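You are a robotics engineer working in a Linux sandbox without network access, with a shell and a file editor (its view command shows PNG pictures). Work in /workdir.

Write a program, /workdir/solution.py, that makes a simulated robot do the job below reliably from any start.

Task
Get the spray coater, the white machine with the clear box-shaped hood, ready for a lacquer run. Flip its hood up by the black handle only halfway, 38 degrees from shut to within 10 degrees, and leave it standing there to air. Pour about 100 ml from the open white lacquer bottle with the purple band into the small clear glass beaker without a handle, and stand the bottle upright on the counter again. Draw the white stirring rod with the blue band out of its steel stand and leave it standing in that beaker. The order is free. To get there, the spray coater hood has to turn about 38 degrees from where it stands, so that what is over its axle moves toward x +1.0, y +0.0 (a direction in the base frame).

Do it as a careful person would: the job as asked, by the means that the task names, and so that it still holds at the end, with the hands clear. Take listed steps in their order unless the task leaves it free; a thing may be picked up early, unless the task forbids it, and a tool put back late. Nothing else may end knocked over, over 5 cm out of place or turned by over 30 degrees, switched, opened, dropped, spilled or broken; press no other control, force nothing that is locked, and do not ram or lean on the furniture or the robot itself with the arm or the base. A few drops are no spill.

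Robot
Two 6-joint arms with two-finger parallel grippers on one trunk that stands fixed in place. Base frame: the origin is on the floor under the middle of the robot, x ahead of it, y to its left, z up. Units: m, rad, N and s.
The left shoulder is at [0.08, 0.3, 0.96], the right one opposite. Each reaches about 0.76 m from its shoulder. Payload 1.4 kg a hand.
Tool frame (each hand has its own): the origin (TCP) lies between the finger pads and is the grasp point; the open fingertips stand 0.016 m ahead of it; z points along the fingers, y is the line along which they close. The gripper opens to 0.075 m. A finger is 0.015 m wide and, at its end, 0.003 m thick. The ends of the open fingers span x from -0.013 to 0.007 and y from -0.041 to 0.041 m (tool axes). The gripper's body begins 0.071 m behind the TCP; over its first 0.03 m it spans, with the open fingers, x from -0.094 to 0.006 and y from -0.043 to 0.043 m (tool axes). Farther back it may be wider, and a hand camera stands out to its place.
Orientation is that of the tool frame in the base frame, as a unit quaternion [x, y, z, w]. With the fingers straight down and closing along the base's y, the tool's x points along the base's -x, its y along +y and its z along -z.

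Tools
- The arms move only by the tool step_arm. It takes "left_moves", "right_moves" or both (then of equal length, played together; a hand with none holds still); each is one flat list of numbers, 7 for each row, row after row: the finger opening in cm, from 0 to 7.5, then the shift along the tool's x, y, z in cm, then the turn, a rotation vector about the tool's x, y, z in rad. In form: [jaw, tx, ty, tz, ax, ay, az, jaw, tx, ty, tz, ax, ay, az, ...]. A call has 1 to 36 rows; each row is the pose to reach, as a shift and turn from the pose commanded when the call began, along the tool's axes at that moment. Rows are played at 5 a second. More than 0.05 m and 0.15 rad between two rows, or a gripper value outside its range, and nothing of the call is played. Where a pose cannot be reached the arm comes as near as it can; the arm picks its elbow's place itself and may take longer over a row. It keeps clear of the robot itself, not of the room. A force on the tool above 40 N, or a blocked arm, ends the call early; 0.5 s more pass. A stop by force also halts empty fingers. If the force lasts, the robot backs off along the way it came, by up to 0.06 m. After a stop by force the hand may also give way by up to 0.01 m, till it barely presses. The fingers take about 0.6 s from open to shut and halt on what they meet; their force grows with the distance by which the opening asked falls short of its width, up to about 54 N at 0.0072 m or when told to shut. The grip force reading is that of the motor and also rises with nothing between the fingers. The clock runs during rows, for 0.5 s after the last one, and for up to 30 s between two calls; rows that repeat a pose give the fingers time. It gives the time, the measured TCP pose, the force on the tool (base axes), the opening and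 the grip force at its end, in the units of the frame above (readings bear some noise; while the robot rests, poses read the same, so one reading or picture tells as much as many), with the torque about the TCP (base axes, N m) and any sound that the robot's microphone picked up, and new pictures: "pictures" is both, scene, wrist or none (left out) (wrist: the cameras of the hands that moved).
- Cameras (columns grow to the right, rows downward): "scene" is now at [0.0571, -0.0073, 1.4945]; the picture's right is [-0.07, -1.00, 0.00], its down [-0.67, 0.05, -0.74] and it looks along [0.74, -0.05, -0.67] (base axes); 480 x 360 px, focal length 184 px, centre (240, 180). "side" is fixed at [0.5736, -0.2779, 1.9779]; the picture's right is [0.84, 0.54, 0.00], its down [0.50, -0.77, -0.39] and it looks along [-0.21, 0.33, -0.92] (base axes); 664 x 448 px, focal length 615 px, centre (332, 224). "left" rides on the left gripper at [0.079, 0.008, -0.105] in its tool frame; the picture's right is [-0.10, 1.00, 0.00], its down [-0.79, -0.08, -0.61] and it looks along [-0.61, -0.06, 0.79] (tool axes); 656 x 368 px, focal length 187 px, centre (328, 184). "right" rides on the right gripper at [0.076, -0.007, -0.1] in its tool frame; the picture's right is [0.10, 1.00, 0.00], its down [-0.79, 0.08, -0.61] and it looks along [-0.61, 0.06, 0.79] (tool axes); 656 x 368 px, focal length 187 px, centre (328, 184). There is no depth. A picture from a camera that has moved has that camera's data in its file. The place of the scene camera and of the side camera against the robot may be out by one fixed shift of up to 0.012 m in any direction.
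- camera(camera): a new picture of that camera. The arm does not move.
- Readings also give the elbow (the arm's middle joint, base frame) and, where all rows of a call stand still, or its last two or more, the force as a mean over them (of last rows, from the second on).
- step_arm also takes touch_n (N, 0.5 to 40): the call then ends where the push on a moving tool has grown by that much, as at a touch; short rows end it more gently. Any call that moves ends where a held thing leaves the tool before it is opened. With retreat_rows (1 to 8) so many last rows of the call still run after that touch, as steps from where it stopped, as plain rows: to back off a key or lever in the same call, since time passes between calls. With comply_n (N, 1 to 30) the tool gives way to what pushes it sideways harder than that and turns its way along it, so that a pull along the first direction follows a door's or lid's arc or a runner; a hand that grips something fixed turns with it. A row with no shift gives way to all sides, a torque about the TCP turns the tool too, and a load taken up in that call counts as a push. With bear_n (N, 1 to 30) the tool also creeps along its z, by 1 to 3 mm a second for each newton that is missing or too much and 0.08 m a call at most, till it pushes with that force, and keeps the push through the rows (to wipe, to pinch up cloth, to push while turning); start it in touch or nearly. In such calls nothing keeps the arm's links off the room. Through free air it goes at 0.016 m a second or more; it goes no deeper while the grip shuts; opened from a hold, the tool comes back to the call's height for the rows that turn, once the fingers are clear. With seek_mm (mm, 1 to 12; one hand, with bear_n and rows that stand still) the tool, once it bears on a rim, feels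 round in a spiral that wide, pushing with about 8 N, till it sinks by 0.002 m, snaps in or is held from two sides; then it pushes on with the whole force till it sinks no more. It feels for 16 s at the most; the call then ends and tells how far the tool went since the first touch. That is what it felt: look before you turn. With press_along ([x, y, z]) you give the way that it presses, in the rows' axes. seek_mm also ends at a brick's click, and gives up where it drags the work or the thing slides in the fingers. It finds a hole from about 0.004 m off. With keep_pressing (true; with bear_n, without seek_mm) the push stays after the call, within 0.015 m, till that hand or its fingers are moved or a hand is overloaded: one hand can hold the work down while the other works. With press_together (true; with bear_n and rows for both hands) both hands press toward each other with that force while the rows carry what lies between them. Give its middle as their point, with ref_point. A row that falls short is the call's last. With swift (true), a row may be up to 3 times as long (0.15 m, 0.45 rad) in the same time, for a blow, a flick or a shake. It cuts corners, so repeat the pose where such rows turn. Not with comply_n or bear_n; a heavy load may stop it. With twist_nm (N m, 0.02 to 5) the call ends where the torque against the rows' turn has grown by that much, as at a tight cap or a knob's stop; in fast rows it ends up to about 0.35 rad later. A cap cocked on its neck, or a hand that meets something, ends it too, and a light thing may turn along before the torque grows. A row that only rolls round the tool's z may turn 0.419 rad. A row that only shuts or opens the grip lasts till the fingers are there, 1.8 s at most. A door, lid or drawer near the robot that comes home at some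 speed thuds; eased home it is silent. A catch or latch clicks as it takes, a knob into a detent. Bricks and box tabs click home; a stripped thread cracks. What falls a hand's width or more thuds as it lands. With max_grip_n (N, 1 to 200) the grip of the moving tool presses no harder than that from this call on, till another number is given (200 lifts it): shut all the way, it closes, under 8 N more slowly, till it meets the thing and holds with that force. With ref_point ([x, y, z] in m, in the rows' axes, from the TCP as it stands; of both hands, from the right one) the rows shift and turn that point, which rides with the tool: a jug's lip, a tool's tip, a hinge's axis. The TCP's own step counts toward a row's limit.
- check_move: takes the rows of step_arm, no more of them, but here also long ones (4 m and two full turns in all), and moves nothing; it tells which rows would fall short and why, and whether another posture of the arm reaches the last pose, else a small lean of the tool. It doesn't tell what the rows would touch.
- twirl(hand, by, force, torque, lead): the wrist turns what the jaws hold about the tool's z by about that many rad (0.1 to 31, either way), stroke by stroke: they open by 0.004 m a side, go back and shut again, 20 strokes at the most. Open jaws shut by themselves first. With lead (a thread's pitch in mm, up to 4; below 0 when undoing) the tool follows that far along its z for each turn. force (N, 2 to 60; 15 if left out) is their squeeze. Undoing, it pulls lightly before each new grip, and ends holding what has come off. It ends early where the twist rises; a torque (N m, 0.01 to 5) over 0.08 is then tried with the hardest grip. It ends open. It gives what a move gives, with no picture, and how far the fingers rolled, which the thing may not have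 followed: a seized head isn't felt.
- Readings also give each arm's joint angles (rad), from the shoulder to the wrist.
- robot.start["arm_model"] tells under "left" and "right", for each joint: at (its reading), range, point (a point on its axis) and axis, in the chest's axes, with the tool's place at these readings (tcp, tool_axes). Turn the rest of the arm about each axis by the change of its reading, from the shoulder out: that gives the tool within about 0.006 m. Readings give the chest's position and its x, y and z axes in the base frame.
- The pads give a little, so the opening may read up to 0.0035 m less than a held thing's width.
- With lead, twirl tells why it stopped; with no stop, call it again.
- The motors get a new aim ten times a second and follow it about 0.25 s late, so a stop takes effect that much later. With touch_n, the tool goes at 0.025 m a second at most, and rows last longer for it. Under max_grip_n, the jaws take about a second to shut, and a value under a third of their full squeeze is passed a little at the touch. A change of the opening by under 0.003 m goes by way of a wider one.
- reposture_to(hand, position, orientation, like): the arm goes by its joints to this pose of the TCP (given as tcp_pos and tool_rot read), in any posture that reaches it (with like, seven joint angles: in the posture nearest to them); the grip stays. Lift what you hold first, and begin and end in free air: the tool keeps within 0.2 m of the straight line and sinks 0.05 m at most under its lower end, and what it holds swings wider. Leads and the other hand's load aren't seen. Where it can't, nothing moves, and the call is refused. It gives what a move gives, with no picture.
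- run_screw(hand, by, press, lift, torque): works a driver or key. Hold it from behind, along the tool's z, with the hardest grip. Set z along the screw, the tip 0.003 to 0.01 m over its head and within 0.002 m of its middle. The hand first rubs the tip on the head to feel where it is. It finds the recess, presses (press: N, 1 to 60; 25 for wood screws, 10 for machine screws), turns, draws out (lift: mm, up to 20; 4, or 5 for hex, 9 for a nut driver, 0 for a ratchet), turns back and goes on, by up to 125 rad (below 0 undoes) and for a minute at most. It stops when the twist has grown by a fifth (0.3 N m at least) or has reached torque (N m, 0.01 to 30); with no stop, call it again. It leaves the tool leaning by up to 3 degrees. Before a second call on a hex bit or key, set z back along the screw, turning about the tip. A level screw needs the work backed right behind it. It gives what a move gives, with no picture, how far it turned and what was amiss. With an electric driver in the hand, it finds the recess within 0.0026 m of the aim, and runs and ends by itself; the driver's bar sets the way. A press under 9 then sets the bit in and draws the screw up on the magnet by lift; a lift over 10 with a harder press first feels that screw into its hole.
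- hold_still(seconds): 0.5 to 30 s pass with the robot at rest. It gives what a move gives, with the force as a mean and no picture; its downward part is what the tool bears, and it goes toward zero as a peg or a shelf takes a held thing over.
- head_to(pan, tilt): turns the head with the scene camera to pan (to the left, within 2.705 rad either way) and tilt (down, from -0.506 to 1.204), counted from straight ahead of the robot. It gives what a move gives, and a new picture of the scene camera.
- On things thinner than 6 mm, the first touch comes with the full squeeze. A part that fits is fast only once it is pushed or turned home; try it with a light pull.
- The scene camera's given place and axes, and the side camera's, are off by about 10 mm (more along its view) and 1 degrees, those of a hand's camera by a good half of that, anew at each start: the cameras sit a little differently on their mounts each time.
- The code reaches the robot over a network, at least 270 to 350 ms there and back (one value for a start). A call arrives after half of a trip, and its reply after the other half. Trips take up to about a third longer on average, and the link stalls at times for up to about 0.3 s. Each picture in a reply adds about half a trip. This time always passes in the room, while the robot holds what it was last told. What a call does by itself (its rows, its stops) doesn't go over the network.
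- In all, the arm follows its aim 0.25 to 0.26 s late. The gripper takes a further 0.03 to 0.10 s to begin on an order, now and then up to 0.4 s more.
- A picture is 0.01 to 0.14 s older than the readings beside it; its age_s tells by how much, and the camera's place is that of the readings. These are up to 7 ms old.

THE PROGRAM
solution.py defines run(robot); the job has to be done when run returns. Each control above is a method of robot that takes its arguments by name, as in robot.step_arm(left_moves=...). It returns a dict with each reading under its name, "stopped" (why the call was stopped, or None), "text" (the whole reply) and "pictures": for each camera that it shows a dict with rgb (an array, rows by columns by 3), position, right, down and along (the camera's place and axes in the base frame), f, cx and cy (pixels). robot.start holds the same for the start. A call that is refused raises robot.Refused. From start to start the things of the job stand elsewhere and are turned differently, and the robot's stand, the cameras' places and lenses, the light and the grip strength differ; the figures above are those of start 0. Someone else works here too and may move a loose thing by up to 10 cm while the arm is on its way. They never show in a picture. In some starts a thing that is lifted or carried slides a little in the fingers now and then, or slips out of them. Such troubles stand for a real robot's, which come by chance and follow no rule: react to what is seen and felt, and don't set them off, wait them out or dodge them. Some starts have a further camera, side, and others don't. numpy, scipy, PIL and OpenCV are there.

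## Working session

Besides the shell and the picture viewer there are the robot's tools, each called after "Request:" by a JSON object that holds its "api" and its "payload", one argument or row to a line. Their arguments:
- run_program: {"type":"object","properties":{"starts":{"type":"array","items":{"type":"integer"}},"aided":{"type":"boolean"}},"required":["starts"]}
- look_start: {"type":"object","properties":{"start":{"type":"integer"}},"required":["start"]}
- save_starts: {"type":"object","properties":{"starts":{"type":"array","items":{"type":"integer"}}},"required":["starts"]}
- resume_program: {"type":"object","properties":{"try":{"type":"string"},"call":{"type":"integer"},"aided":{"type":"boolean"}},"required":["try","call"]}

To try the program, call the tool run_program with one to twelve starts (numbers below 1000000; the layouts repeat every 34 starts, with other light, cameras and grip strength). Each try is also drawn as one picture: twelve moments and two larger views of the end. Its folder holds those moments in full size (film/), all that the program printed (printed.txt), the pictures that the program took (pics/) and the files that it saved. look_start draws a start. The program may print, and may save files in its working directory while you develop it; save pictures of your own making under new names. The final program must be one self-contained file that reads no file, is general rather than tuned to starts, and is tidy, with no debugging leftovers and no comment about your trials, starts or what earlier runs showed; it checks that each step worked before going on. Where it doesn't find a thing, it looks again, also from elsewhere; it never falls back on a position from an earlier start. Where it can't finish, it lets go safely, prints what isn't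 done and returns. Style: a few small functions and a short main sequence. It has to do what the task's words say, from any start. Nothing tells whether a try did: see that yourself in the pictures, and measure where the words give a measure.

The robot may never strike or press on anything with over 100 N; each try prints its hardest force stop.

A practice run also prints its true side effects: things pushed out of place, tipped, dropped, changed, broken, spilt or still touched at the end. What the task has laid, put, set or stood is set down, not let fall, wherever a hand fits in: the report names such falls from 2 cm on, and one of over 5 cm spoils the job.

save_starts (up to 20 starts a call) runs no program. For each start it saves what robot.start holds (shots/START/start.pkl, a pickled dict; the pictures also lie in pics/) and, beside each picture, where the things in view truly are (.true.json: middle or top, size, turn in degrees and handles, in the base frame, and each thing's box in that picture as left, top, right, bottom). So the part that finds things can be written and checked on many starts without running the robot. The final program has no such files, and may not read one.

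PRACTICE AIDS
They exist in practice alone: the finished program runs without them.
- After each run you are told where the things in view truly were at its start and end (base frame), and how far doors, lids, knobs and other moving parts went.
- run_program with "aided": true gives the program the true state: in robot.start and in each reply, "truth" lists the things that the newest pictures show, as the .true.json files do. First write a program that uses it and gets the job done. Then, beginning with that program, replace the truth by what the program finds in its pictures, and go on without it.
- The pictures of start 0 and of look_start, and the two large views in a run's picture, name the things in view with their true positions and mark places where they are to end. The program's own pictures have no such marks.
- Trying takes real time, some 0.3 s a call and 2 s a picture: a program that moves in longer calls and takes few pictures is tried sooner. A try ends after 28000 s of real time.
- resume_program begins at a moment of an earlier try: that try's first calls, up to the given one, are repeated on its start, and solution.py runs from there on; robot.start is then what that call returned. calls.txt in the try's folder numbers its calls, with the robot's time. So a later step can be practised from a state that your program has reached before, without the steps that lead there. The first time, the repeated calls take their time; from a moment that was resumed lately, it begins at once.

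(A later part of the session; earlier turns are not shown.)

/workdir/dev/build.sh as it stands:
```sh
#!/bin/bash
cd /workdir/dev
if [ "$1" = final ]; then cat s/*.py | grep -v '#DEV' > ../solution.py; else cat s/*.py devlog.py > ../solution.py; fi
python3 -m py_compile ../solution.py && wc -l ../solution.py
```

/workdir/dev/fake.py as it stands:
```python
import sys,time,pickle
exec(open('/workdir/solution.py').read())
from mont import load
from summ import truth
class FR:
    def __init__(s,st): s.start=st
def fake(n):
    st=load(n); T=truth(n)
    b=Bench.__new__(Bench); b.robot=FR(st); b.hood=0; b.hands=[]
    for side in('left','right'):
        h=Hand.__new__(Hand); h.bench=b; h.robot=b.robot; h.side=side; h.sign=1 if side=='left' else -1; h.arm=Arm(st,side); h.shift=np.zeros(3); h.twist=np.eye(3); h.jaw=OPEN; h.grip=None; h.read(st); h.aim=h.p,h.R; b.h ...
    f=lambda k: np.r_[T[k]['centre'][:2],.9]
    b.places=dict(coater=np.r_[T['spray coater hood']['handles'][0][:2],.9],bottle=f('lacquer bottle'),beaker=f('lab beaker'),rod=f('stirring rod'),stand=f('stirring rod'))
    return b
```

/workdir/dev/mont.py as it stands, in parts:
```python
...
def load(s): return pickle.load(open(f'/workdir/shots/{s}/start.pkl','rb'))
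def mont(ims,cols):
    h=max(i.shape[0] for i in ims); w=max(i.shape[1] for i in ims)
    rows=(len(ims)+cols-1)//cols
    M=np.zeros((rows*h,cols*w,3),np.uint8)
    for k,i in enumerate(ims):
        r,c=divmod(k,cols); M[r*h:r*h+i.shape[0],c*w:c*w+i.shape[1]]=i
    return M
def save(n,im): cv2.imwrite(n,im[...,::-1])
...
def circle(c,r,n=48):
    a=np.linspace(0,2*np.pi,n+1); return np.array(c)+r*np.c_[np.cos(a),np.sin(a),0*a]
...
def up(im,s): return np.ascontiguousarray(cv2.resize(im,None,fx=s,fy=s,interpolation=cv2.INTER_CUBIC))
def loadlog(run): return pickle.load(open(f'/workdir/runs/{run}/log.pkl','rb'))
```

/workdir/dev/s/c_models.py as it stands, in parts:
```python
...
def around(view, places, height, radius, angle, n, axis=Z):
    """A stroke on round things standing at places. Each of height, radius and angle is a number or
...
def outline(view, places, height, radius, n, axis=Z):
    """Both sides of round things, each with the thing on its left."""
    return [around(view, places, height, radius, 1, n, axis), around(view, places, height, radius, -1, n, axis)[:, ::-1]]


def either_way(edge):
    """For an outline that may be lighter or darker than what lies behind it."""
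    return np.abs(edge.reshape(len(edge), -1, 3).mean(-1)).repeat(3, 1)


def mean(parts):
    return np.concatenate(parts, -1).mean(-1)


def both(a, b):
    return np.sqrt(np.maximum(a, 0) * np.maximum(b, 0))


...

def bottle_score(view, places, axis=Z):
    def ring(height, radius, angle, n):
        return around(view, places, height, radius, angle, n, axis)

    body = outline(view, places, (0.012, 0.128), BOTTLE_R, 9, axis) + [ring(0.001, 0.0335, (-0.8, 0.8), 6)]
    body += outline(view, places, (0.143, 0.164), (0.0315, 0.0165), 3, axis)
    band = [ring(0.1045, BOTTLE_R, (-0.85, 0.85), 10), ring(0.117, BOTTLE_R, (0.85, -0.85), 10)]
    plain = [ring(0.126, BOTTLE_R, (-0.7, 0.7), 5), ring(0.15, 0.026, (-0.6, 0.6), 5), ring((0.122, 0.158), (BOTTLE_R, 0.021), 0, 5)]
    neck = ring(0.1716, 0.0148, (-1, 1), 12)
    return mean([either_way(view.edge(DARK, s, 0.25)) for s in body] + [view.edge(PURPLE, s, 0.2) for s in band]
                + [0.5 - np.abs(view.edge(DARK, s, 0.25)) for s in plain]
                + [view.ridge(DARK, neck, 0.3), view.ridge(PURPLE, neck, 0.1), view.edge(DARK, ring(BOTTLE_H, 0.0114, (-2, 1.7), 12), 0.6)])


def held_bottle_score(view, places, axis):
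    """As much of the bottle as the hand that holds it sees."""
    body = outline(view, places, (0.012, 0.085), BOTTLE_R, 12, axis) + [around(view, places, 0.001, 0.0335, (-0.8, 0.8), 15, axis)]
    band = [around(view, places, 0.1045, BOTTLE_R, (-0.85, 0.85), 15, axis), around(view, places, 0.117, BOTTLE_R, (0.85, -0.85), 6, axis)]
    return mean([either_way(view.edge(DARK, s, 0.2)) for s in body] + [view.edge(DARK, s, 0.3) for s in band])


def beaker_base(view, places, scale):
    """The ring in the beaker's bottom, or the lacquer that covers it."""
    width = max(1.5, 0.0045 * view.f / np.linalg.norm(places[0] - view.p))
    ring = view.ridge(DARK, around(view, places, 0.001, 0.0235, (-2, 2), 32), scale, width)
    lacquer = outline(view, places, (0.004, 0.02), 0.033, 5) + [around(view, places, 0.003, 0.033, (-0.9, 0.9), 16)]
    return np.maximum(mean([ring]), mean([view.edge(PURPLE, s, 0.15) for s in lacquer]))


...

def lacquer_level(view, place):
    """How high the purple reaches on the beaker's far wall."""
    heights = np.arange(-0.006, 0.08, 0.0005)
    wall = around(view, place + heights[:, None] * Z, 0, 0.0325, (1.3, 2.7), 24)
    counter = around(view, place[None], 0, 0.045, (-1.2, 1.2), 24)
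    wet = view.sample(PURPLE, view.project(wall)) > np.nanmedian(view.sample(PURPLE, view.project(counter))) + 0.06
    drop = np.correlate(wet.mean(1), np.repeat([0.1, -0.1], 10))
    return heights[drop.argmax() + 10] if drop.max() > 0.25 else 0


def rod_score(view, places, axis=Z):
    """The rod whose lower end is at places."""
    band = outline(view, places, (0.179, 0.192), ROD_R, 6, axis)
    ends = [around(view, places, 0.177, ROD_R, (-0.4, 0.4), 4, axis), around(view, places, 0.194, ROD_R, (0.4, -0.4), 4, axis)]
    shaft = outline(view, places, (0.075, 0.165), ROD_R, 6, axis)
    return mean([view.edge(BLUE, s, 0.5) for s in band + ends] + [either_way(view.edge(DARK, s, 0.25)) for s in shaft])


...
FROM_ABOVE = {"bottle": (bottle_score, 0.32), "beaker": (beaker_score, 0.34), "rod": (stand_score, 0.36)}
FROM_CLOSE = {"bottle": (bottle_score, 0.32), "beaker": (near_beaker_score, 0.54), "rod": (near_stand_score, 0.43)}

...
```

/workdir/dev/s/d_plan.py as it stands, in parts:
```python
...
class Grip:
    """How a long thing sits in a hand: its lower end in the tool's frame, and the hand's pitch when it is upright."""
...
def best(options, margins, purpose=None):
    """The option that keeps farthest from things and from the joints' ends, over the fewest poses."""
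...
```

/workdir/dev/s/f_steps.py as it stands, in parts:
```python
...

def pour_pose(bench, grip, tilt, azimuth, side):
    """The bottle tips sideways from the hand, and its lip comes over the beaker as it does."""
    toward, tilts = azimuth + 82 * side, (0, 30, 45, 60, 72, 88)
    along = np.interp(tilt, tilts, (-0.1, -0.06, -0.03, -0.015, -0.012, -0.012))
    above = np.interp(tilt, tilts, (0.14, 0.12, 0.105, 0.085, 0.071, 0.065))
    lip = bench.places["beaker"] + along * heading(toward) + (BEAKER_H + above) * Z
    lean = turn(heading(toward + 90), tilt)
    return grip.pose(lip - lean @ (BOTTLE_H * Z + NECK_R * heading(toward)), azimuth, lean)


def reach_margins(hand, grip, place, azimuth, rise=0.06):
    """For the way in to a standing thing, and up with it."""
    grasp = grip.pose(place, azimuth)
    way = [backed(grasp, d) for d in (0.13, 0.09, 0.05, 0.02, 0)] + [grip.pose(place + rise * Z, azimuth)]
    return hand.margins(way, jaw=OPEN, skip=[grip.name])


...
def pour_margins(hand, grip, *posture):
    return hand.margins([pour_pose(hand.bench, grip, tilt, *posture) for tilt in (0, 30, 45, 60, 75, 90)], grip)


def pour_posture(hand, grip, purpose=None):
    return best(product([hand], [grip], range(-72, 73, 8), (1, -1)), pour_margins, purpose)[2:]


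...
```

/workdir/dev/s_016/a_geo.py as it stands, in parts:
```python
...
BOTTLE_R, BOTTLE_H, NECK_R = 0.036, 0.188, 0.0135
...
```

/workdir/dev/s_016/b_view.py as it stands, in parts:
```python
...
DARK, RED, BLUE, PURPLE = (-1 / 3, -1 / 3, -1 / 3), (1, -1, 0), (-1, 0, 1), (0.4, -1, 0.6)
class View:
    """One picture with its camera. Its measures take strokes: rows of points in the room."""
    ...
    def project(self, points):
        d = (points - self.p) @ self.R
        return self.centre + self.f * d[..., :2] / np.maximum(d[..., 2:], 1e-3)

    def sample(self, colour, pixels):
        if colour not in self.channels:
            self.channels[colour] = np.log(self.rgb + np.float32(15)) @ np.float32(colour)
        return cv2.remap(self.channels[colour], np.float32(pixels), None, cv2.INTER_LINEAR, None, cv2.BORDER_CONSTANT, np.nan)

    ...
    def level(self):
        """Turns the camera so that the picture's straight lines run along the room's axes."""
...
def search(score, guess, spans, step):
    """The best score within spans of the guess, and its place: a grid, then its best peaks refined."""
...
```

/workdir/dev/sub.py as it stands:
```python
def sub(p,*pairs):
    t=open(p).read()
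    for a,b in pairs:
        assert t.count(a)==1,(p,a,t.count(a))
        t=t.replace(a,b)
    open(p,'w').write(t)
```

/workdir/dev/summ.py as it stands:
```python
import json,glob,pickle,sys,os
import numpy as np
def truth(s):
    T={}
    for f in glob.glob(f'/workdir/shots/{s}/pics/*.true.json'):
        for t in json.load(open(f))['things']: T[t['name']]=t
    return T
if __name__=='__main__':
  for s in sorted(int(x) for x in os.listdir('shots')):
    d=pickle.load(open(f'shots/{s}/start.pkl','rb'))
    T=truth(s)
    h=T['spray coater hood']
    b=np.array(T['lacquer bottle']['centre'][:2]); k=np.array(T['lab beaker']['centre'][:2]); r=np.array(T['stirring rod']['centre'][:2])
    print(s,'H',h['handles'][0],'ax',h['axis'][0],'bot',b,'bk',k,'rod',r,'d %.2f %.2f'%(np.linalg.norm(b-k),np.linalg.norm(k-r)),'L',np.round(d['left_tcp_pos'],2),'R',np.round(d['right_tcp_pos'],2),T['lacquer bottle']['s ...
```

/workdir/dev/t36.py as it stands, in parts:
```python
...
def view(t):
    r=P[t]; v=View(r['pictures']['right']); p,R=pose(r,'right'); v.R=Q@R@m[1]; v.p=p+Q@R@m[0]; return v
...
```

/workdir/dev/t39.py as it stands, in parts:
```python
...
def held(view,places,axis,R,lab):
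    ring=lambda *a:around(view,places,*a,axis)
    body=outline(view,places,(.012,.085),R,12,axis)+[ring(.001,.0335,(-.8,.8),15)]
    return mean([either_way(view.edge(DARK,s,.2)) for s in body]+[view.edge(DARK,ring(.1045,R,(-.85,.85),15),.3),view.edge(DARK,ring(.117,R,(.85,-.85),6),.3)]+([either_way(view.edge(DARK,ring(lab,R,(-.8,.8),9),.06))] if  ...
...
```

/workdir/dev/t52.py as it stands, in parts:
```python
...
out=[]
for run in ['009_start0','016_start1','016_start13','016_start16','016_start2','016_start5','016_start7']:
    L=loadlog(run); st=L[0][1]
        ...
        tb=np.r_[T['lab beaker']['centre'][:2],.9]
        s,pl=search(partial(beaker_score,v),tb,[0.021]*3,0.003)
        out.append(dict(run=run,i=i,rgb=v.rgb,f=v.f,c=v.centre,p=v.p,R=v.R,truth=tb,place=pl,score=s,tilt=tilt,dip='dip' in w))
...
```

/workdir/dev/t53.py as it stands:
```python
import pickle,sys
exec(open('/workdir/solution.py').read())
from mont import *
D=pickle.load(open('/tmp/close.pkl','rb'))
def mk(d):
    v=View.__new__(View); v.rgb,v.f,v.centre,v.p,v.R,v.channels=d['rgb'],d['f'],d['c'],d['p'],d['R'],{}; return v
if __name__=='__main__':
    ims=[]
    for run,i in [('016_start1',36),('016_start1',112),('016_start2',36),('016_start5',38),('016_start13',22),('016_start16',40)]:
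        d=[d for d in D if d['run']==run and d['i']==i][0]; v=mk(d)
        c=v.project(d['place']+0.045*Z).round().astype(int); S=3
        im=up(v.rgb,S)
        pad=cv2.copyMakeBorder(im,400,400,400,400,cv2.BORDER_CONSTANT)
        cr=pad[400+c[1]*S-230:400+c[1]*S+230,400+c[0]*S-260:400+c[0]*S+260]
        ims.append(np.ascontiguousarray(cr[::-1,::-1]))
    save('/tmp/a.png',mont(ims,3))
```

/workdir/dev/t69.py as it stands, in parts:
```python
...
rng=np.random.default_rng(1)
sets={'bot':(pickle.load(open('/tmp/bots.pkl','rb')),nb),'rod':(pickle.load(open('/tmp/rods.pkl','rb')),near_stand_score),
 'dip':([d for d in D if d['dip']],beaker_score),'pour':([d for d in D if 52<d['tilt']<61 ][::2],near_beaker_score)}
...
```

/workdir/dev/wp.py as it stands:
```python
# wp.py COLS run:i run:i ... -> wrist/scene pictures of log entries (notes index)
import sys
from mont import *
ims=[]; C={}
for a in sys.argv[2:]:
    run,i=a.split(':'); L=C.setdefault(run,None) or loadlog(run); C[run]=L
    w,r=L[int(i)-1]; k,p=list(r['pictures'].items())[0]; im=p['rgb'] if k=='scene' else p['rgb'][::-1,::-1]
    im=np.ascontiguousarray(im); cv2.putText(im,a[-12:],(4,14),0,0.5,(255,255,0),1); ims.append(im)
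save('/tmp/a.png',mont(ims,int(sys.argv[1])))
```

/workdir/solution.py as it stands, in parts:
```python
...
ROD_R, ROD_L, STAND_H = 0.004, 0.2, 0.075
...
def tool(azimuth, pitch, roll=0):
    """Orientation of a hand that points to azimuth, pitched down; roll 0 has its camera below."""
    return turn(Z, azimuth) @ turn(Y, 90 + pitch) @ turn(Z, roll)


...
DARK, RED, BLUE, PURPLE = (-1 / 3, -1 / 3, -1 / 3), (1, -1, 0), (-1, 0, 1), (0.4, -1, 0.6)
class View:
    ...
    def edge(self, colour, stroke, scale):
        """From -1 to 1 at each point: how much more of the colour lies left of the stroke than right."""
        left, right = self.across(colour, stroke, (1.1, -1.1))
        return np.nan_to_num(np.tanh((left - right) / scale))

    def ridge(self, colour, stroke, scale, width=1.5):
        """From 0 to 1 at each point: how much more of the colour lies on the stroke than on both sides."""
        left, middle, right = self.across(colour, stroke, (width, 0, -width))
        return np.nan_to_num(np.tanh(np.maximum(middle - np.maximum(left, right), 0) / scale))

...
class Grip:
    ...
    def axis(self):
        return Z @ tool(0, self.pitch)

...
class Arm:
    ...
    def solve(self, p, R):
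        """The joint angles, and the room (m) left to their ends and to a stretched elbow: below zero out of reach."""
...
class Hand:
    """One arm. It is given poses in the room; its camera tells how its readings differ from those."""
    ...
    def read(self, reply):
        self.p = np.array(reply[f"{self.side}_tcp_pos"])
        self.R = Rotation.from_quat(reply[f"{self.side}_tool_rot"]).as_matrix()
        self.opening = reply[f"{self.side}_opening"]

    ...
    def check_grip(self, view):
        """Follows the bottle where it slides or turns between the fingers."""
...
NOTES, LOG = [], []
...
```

View /workdir/runs/017_start82/film.png

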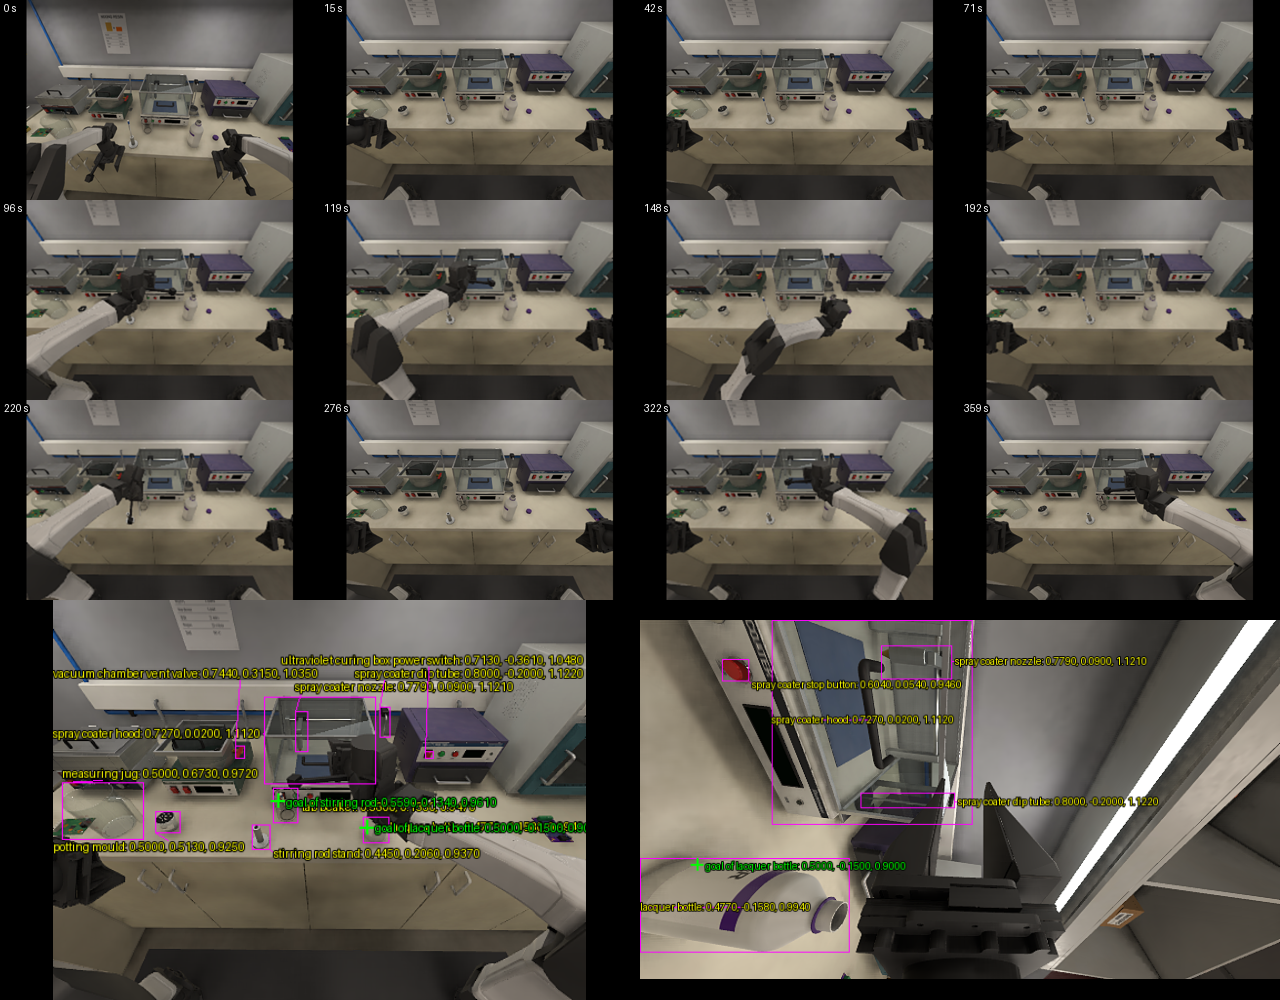

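```bash
cd /workdir/dev; grep "look/picture" ../runs/017_start74/notes.txt | cut -c1-70 | head -6; python3 wp.py 2 017_start82:61 017_start82:66 017_start74:32 016_start1:32
```

```text
 10 t25 attempt/persist/raise_hood/look/picture l p[ 541   83 1146] la
 12 t28 attempt/persist/raise_hood/look/picture l p[ 587   87 1122] la
 24 t74 attempt/persist/pour_lacquer/take/look/picture r p[ 409 -171 1
 26 t78 attempt/persist/pour_lacquer/take/look/picture r p[ 463 -160 1
 32 t88 attempt/persist/pour_lacquer/look/picture r p[ 529 -159 1066] 
 37 t103 attempt/persist/pour_lacquer/persist/pour/look/picture r p[ 4
```

View /tmp/a.png

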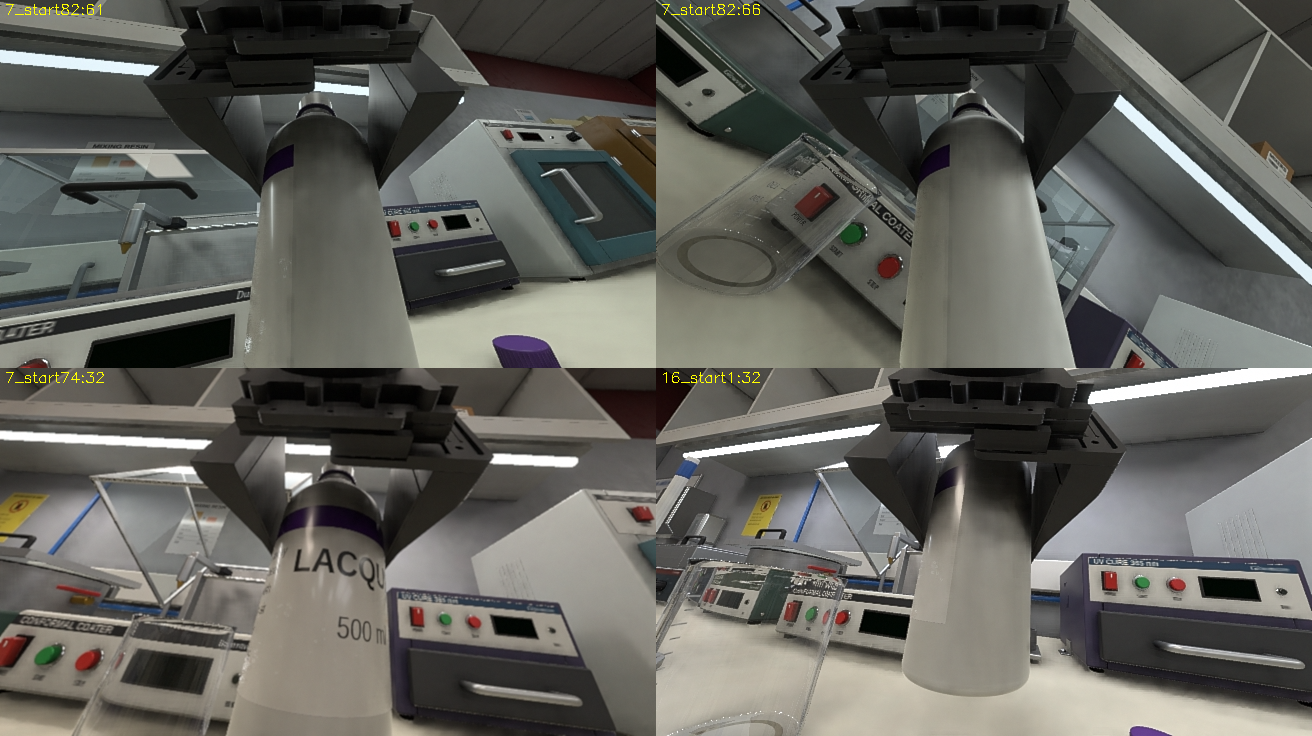

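```bash
cd /workdir/dev; python3 - <<'E'
from sub import sub
sub('s/f_steps.py',('''def pour_pose(bench, grip, tilt, azimuth, side):''','''def pour_pose(bench, grip, tilt, azimuth, sideways):'''),('azimuth + 82 * side,','azimuth + sideways,'),
('range(-72, 73, 8), (1, -1))','range(-72, 73, 8), (82, -82, 68, -68))'))
E
./build.sh; cat > t62.py <<'E'
from fake import *
for n in map(int,sys.argv[1:]):
    bench=fake(n); bench.hood=38; out=[]
    for h,p in ((0.08,20),(0.085,17)):
        grip=Grip("bottle",h,p,2*BOTTLE_R); res=[]
        for hand in bench.hands:
            f=lambda hand,grip,az: reach_margins(hand,grip,bench.places["bottle"],az)
            o=best(product([hand],[grip],range(-70,71,10)),f); po=pour_posture(hand,grip)
            res.append('%s az%d %d p%s %d'%(hand.side[0],o[2],1000*f(*o).min(),po,1000*pour_margins(hand,grip,*po).min()))
        out.append(' ; '.join(res))
    print(n,' || '.join(out),flush=True)
E
(python3 t62.py 1 2 7 8 14 > /tmp/o1.txt &  python3 t62.py 16 18 20 32 > /tmp/o2.txt; wait); cat /tmp/o1.txt /tmp/o2.txt
cat > t68.py <<'E'
from fake import *
b=fake(1); b.hood=38
g=Grip('bottle',.08,20,.072)
cam=((0.079, 0.008, -0.105),[-0.10, 1.00, 0.00],[-0.79, -0.08, -0.61],[-0.61, -0.06, 0.79])
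for sd in (82,68,-82,-68):
        out=[]
        for tilt in (45,55,65,75,85):
            P,R=pour_pose(b,g,tilt,0,sd)
            v=View(dict(rgb=None,f=187,cx=328,cy=184,position=P+R@cam[0],right=R@cam[1],down=R@cam[2],along=R@cam[3]))
            uv=v.project(np.r_[around(v,b.places['beaker'][None],0,.035,(-2,2),24)[0],around(v,b.places['beaker'][None],0.04,.035,(-2,2),24)[0]])
            out.append('%d: x %d..%d y %d..%d'%(tilt,656-uv[:,0].max(),656-uv[:,0].min(),368-uv[:,1].max(),368-uv[:,1].min()))
        print(sd,' | '.join(out))
E
python3 t68.py
```

```text
965 ../solution.py
1 l az0 27 p(-40, 68) 33 ; r az10 35 p(40, -68) 33 || l az0 28 p(-40, 68) 34 ; r az10 33 p(40, -68) 34
2 l az-50 18 p(-24, 68) 33 ; r az0 22 p(24, -68) 33 || l az-40 16 p(-40, 68) 34 ; r az0 19 p(40, -68) 34
7 l az-50 -20 p(8, 68) 12 ; r az0 18 p(8, 82) 0 || l az-50 0 p(8, 68) 16 ; r az0 16 p(8, 82) 0
8 l az10 41 p(8, 68) 30 ; r az10 41 p(64, -82) 13 || l az10 38 p(8, 68) 29 ; r az10 38 p(64, -82) 19
14 l az-10 33 p(8, 68) 17 ; r az0 34 p(72, -82) 0 || l az-10 30 p(8, 68) 22 ; r az0 31 p(0, 82) 10
16 l az0 31 p(0, 82) 9 ; r az0 31 p(40, 82) -119 || l az0 28 p(0, 82) 14 ; r az0 28 p(40, 82) -104
18 l az-40 -45 p(-56, 68) 30 ; r az20 12 p(56, -68) 30 || l az-40 -28 p(-48, 68) 29 ; r az10 13 p(56, -68) 29
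20 l az-30 -2 p(-24, 68) 33 ; r az30 12 p(24, -68) 33 || l az-30 -1 p(-40, 68) 34 ; r az30 12 p(40, -68) 34
32 l az-50 18 p(16, 68) 15 ; r az0 18 p(8, 82) 17 || l az-40 16 p(16, 68) 18 ; r az0 16 p(0, 82) 16
82 45: x 19..185 y 158..262 | 55: x 37..189 y 124..226 | 65: x 55..193 y 95..194 | 75: x 70..198 y 68..164 | 85: x 83..202 y 46..138
68 45: x 108..219 y 177..257 | 55: x 116..222 y 149..228 | 65: x 125..225 y 123..202 | 75: x 133..228 y 100..177 | 85: x 140..230 y 80..156
-82 45: x 455..589 y 129..223 | 55: x 448..570 y 101..193 | 65: x 440..551 y 77..166 | 75: x 432..534 y 54..141 | 85: x 425..521 y 35..119
-68 45: x 424..521 y 153..228 | 55: x 419..509 y 129..203 | 65: x 413..498 y 107..180 | 75: x 407..487 y 86..158 | 85: x 401..478 y 69..139
```

```bash
cd /workdir/dev; python3 - <<'E'
from sub import sub
sub('s/f_steps.py',('''def pour_pose(bench, grip, tilt, azimuth, sideways):''','''def pour_pose(bench, grip, tilt, azimuth, side):'''),('azimuth + sideways,','azimuth + 82 * side,'),
('range(-72, 73, 8), (82, -82, 68, -68))','range(-72, 73, 8), (1, -1))'))
E
./build.sh; sed -i "s/for run in \['009_start0',/for run in ['017_start82','017_start74','017_start41','017_start69','009_start0',/; s/s,pl=search(partial(beaker_score,v)/s,pl=search(partial(beaker_score if 'dip' in w else near_beaker_score,v)/; s/\[0.021\]\*3/[0.03]*3/" t52.py; python3 t52.py > /dev/null; cat > t70.py <<'E'
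from t53 import *
def lev(view,place,thr=.03,cut=.35):
    heights = np.arange(-0.006, 0.08, 0.0005)
    wall = view.project(around(view, place + heights[:, None] * Z, 0, 0.0325, (1.3, 2.7), 24))
    counter = view.project(around(view, place[None], 0, 0.045, (-1.2, 1.2), 24))
    wet=np.all([view.sample(c,wall)>np.nanmedian(view.sample(c,counter))+t for c,t in((PURPLE,.06),((0,-1,1),.06),((1,-1,0),-0.01))],0)
    g=np.cumsum(wet.mean(1)-cut)
    return max(heights[g.argmax()],0) if g.max()>2 else 0, wet.mean(1)
import collections
R=collections.defaultdict(list)
for d in D:
    v=mk(d); o=lacquer_level(v,d['place']); n,w=lev(v,d['place'])
    if o or n: R[d['run']].append('%s%d:%.0f/%.1f(%.2f)'%('d' if d['dip'] else '',d['tilt'],1000*o,1000*n,w[:int((max(n,0)+.006)/.0005)].mean()))
for k in R: print(k,' '.join(R[k]))
H=pickle.load(open('/tmp/hoods.pkl','rb'))
import glob
for p in sorted(glob.glob('../runs/01[67]_*/log.pkl'))+['../runs/009_start0/log.pkl']:
    run=p.split('/')[-2]; L=loadlog(run); out=[]
    hv=[(w,r) for w,r in L[1:] if 'scene' in (r.get('pictures') or {})]
    for w,r in hv[1:2]+hv[-4:]:
        T={t['name']:t for t in r['truth']}
        if 'lab beaker' not in T: continue
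        v=View(r['pictures']['scene']); v.level(); co=np.r_[T['spray coater hood']['pivot'][:2],.9]-(.317,0,0); s,pc=search(partial(coater_score,v),co,[.036]*3,.003); v.p=v.p+co-pc
        s,pl=search(partial(beaker_score,v),np.r_[T['lab beaker']['centre'][:2],.9],(.02,.02,0),.004)
        out.append('%.0f/%.1f'%(1000*lacquer_level(v,pl),1000*lev(v,pl)[0]))
    print(run,out)
E
python3 t70.py
```

```text
965 ../solution.py
017_start82 45:66/0.0(0.00)
009_start0 78:6/5.0(0.97) 81:20/20.0(0.99) 83:32/32.0(0.99) 82:35/34.5(1.00) 66:33/32.5(1.00)
016_start1 44:75/0.0(0.00) 77:4/3.5(0.92) 80:16/15.5(1.00) 82:27/26.5(1.00) 82:32/31.0(1.00) 82:35/34.5(1.00) 65:34/33.0(1.00) d0:33/27.5(0.70)
016_start13 77:4/2.5(0.57) 80:9/8.0(1.00) 82:30/29.0(1.00) 82:34/33.5(0.99) 65:32/32.0(0.97) d0:32/31.0(0.73)
016_start16 78:3/2.5(0.96) 80:12/11.5(0.97) 82:31/30.5(0.99) 83:39/38.5(0.98) 66:36/34.5(0.99) d0:34/31.5(0.78)
016_start2 77:3/2.0(0.73) 80:9/9.0(0.99) 82:25/25.0(1.00) 82:32/31.5(1.00) 82:33/32.0(1.00) 66:31/30.0(1.00) d0:30/28.5(0.68)
016_start5 78:2/2.5(0.83) 81:11/11.5(0.94) 83:32/32.0(0.99) 82:38/37.5(0.99) 66:36/35.0(0.98) d0:33/32.0(0.78)
016_start1 ['0/0.0', '35/35.5', '36/35.5', '36/36.5', '38/37.0']
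016_start13 ['0/0.0', '32/31.5', '32/31.0', '33/32.5', '29/31.5']
016_start16 ['0/0.0', '36/37.0', '37/37.0', '38/37.5', '37/37.0']
016_start2 ['0/0.0', '32/31.5', '33/32.5', '35/34.5', '36/35.0']
016_start5 ['0/0.0', '33/32.5', '33/32.0', '30/29.5', '31/30.5']
016_start7 ['0/0.0', '0/0.0', '0/0.0', '0/0.0', '0/0.0']
017_start41 ['0/0.0', '0/0.0', '0/0.0', '0/0.0', '0/0.0']
017_start69 ['0/0.0', '0/0.0', '0/0.0', '0/0.0', '0/0.0']
017_start74 ['0/0.0', '0/0.0', '0/0.0', '0/0.0', '0/0.0']
017_start82 ['0/0.0', '0/0.0', '0/0.0', '0/0.0', '0/0.0']
009_start0 ['0/0.0', '0/0.0', '0/0.0', '34/33.5', '35/34.0']<string>:254: RuntimeWarning: All-NaN slice encountered
/workdir/dev/t70.py:6: RuntimeWarning: All-NaN slice encountered
  wet=np.all([view.sample(c,wall)>np.nanmedian(view.sample(c,counter))+t for c,t in((PURPLE,.06),((0,-1,1),.06),((1,-1,0),-0.01))],0)
```

```bash
cd /workdir/dev; cat > t71.py <<'E'
from t53 import *
ims=[]
for run,k in (('016_start13',0),('016_start13',-2),('016_start13',-1),('016_start16',0),('016_start16',-2),('016_start16',-1)):
    d=[d for d in D if d['run']==run][k]; v=mk(d); S=5 if not d['dip'] else 7
    im=up(v.rgb,S)
    for h in (0.0315,):
        for q in v.project(around(v,d['place'][None],h,.0335,(-2,2),25)[0]): cv2.circle(im,tuple(((q+.5)*S).round().astype(int).tolist()),2,(255,0,0),-1)
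    c=(v.project(d['place']+0.035*Z)*S).round().astype(int); pad=cv2.copyMakeBorder(im,400,400,400,400,cv2.BORDER_CONSTANT)
    ims.append(np.ascontiguousarray(pad[400+c[1]-270:400+c[1]+270,400+c[0]-280:400+c[0]+280][::-1,::-1]))
save('/tmp/a.png',mont(ims,3))
E
python3 t71.py
```

```text
(no output)
```

View /tmp/a.png

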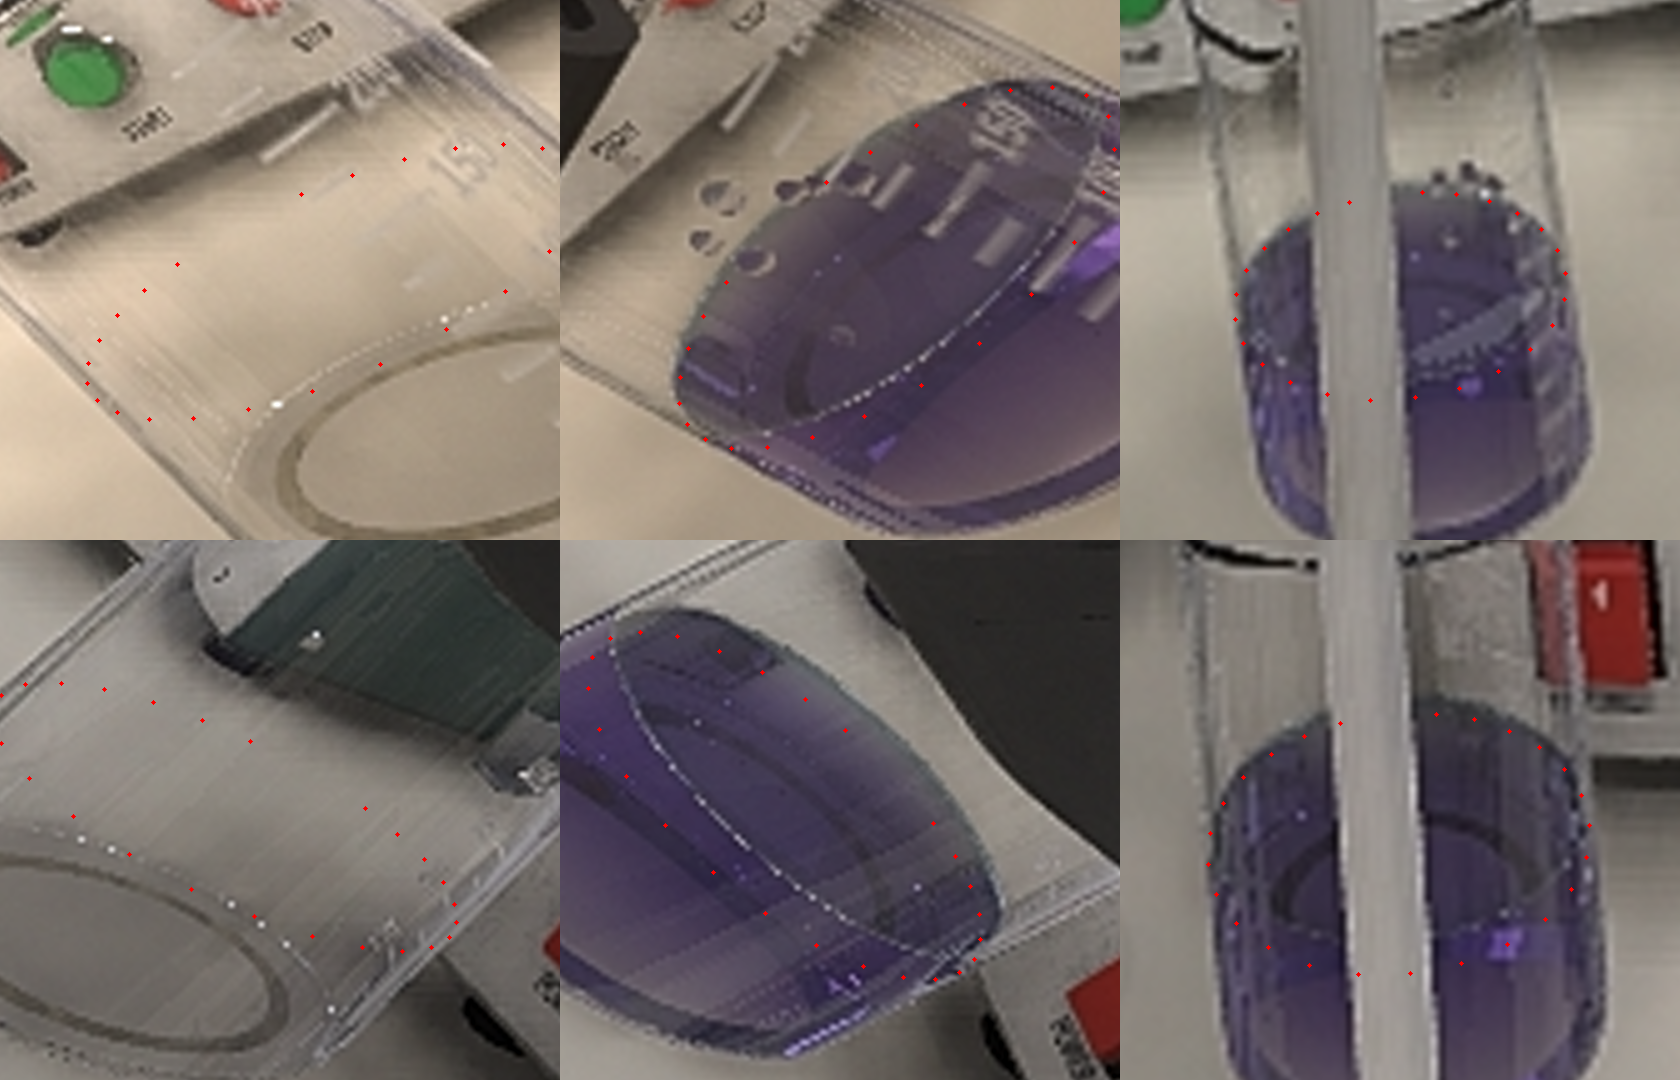

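```bash
cd /workdir/dev; python3 - <<'E'
from sub import sub
t=open('s/c_models.py').read()
a=t.index('def held_bottle_score'); b=t.index('def beaker_base')
t=t[:a]+'''def near_bottle_score(view, places):
    """From close by: both outlines, the dark collar over a plain shoulder, and the band if it is on this side."""
    ring = partial(around, view, places)
    body = outline(view, places, (0.045, 0.128), BOTTLE_R, 9)
    shoulder = outline(view, places, (0.143, 0.164), (0.0315, 0.0165), 6)
    flanks = [mean([either_way(view.edge(DARK, s, 0.15)) for s in flank]) for flank in zip(body, shoulder)]
    collar = mean([view.ridge(DARK, ring(0.1716, 0.0148, (-0.9, 0.9), 12), 0.6, 3)])
    rough = mean([np.abs(view.edge(DARK, ring(*at, (-0.7, 0.7), 6), 0.15)) for at in ((0.126, BOTTLE_R), (0.15, 0.026))])
    return both(both(*flanks), collar * (1 - rough)) + 0.15 * mean([view.edge(PURPLE, s, 0.2) for s in band(ring)])


def held_bottle_score(view, places, axis):
    """As much of the bottle as the hand that holds it sees: its foot or its collar, by where it is held."""
    ring = partial(around, view, places, axis=axis)
    body = outline(view, places, (0.012, 0.085), BOTTLE_R, 12, axis)
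    foot = mean([either_way(view.edge(DARK, ring(0.001, 0.0335, (-0.8, 0.8), 15), 0.2))])
    collar = mean([view.ridge(DARK, ring(0.1716, 0.0148, (-0.9, 0.9), 12), 0.6, 3)])
    return (mean([either_way(view.edge(DARK, s, 0.2)) for s in body]) + np.maximum(foot, collar)
            + mean([view.edge(PURPLE, s, 0.2) for s in band(ring)])) / 3


'''+t[b:]
a=t.index('def lacquer_level'); b=t.index('def rod_score')
t=t[:a]+'''def lacquer_level(view, place):
    """How high the purple reaches on the beaker's far wall, from the bottom up."""
    heights = np.arange(-0.006, 0.08, 0.0005)
    wall = view.project(around(view, place + heights[:, None] * Z, 0, 0.0325, (1.3, 2.7), 24))
    counter = view.project(around(view, place[None], 0, 0.045, (-1.2, 1.2), 24))
    wet = [view.sample(colour, wall) > np.nanmedian(view.sample(colour, counter)) + least
           for colour, least in ((PURPLE, 0.06), ((0, -1, 1), 0.06), (RED, -0.01))]
    filled = np.cumsum(np.all(wet, 0).mean(1) - 0.35)
    return max(heights[filled.argmax()], 0) if filled.max() > 2 else 0


'''+t[b:]
open('s/c_models.py','w').write(t)
sub('s/c_models.py',('''def bottle_score(view, places, axis=Z):
    def ring(height, radius, angle, n):
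        return around(view, places, height, radius, angle, n, axis)

    body = outline(view, places, (0.012, 0.128), BOTTLE_R, 9, axis) + [ring(0.001, 0.0335, (-0.8, 0.8), 6)]
    body += outline(view, places, (0.143, 0.164), (0.0315, 0.0165), 3, axis)
    band = [ring(0.1045, BOTTLE_R, (-0.85, 0.85), 10), ring(0.117, BOTTLE_R, (0.85, -0.85), 10)]
''','''def band(ring):
    return [ring(0.1045, BOTTLE_R, (-0.85, 0.85), 10), ring(0.117, BOTTLE_R, (0.85, -0.85), 10)]


def bottle_score(view, places):
    """From above: the outline, the band, the plain shoulder, the collar and the dark mouth."""
    ring = partial(around, view, places)
    body = outline(view, places, (0.012, 0.128), BOTTLE_R, 9) + [ring(0.001, 0.0335, (-0.8, 0.8), 6)]
    body += outline(view, places, (0.143, 0.164), (0.0315, 0.0165), 3)
'''),('[view.edge(PURPLE, s, 0.2) for s in band]','[view.edge(PURPLE, s, 0.2) for s in band(ring)]'),
('''    band = outline(view, places, (0.179, 0.192), ROD_R, 6, axis)
    ends = [''','''    blue = outline(view, places, (0.179, 0.192), ROD_R, 6, axis)
    blue += ['''),('for s in band + ends]','for s in blue]'),
('''FROM_CLOSE = {"bottle": (bottle_score, 0.32), "beaker": (near_beaker_score, 0.54), "rod": (near_stand_score, 0.43)}''',
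'''FROM_CLOSE = {"bottle": (near_bottle_score, 0.45), "beaker": (near_beaker_score, 0.45), "rod": (near_stand_score, 0.4)}'''))
E
./build.sh; cat > t72.py <<'E'
exec(open('/workdir/solution.py').read())
from mont import *
from fake import FR
import glob,pickle
for run in ['016_start1','016_start13','016_start16','016_start2','016_start5','017_start74','017_start82','009_start0']:
    L=loadlog(run); st=L[0][1]
    class B: robot=FR(st)
    hands={s:Hand(B,s) for s in('left','right')}; out=[]
    h_,p_=(0.105,9) if run[:3]=='017' else (0.08,20)
    for i,(w,r) in enumerate(L):
        if not(('pour_lacquer' in w and 'look' in w and 'take' not in w) and r.get('pictures')): continue
        side,pic=list(r['pictures'].items())[0]; h=hands[side]; h.grip=Grip('bottle',h_,p_,.072)
        v=View(pic); v.p,v.R=h.camera; NOTES.clear(); h.check_grip(v); w=NOTES[0].replace('[',' ').replace(']',' ').split(); out.append([float(w[k]) for k in(1,2,4,5)])
    a=np.array(out); print(run,len(a),'min',a.min(0).round(2).tolist(),'med',np.median(a,0).round(2).tolist(),'max',a.max(0).round(2).tolist())
from t53 import mk
for d in pickle.load(open('/tmp/bots.pkl','rb')):
    s,pl=search(partial(near_bottle_score,mk(d)),d['truth'],[0.111,.111,.018],0.003); print('%.2f'%s,1000*(pl-d['place']),end=' ')
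print(); D=pickle.load(open('/tmp/close.pkl','rb')); print(np.sort([d['score'] for d in D if not d['dip']])[:12].round(2).tolist())
from fake import fake
b=fake(1)
for x in (.25,.3,.34,.38):
    print(x,[[round(1000*b.hands[0].arm.solve(np.array([[x,.42,z]]),tool(-15,p)[None])[1][0]) for p in (9,20,38)] for z in (1.08,1.13)])
E
python3 t72.py
```

```text
982 ../solution.py
016_start1 64 min [0.46, 71.2, 26.1, 18.4] med [0.59, 77.2, 27.95, 20.1] max [0.68, 78.0, 32.4, 21.9]
016_start13 17 min [0.43, 77.6, 21.3, 17.4] med [0.49, 78.0, 23.2, 18.4] max [0.53, 78.5, 24.6, 19.5]
016_start16 17 min [0.65, 73.2, 28.0, 18.6] med [0.76, 73.7, 29.5, 19.9] max [0.86, 74.0, 30.3, 20.4]
016_start2 18 min [0.59, 74.4, 28.1, 18.9] med [0.8, 74.7, 28.8, 19.9] max [0.86, 74.9, 30.2, 21.3]
016_start5 17 min [0.64, 72.2, 30.2, 18.7] med [0.75, 72.8, 31.9, 20.3] max [0.81, 73.6, 34.2, 22.4]
017_start74 12 min [0.53, 100.5, 16.3, 8.4] med [0.66, 104.0, 18.0, 8.95] max [0.76, 107.0, 20.1, 9.5]
017_start82 3 min [0.44, 101.1, 9.3, 6.9] med [0.47, 115.2, 10.0, 7.0] max [0.52, 116.0, 22.4, 8.8]
009_start0 18 min [0.21, 55.0, 29.6, 20.2] med [0.74, 72.4, 30.0, 20.6] max [0.84, 72.5, 36.8, 21.4]
0.83 [-0.4 -0.4 -0.2] 0.74 [1.  0.6 0.6] 0.77 [2.4 0.2 0.2] 0.77 [-2.5 -0.2 -1.7] 0.90 [1.6 0.2 0.2] 0.85 [-0.4 -0.2  0.2] 0.82 [0.9 0.4 0.2] 0.82 [-0.4  0.2 -0. ] 0.89 [-0.9  0.2 -0.2] 0.86 [ 6.7 -3.   3.4] 0.67 [ 1.3 -1.1  0.7] 0.65 [ 4.1 -3.   3. ] 0.71 [-7.1 -1.7 -3. ] 0.61 [-3.7  1.  -3. ] 0.78 [4.7 0.  2.6] 0.74 [1.9 0.  0.8] 0.79 [-1.9  0.2 -0.9] 0.74 [0.5 0.4 0.7] 0.83 [-2.3 -0.2 -0.9] 0.78 [-3.7 -0.4 -1.5] 
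[0.0, 0.23999999463558197, 0.44999998807907104, 0.44999998807907104, 0.46000000834465027, 0.5, 0.5600000023841858, 0.5600000023841858, 0.5899999737739563, 0.5899999737739563, 0.6100000143051147, 0.6100000143051147]
0.25 [[-30, 26, 30], [-155, -6, 2]]
0.3 [[37, 65, 68], [37, 65, 40]]
0.34 [[60, 83, 89], [60, 83, 60]]
0.38 [[79, 98, 103], [79, 98, 73]]
```

```bash
cd /workdir/dev; cat > t73.py <<'E'
exec(open('/workdir/solution.py').read())
from mont import *
from fake import FR
ims=[]
for run,i in (('016_start1',32),('016_start1',37),('016_start13',23),('017_start82',61),('017_start82',66)):
    L=loadlog(run); st=L[0][1]
    class B: robot=FR(st)
    h_,p_=(0.105,9) if run[:3]=='017' else (0.08,20)
    w,r=L[i-1]; side,pic=list(r['pictures'].items())[0]; h=Hand(B,side); g=h.grip=Grip('bottle',h_,p_,.072)
    v=View(pic); v.p,v.R=h.camera; NOTES.clear(); h.check_grip(v); print(NOTES)
    S=2; im=up(v.rgb,S); pl=g.foot[None]; ax=g.axis[None]; ring=partial(around,v,pl,axis=ax)
    for st_ in outline(v,pl,(0.012,0.085),BOTTLE_R,12,ax)+band(ring)+[ring(0.001, 0.0335, (-0.8, 0.8), 15),ring(0.1716, 0.0148, (-0.9, 0.9), 12)]:
        for q in v.project(st_[0]): cv2.circle(im,tuple(((q+.5)*S).round().astype(int).tolist()),1,(255,0,0),-1)
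    ims.append(np.ascontiguousarray(im[::-1,::-1][:,470:830]))
save('/tmp/a.png',mont(ims,5))
E
python3 t73.py
```

```text
['      held 0.62 [72.8  0.  27.6] 19.8']
['      held 0.55 [73.   0.  27.5] 19.9']
['      held 0.46 [77.9  0.  23.3] 18.3']
['      held 0.47 [115.2   0.   10. ] 7.0']
['      held 0.52 [116.    0.    9.3] 6.9']
```

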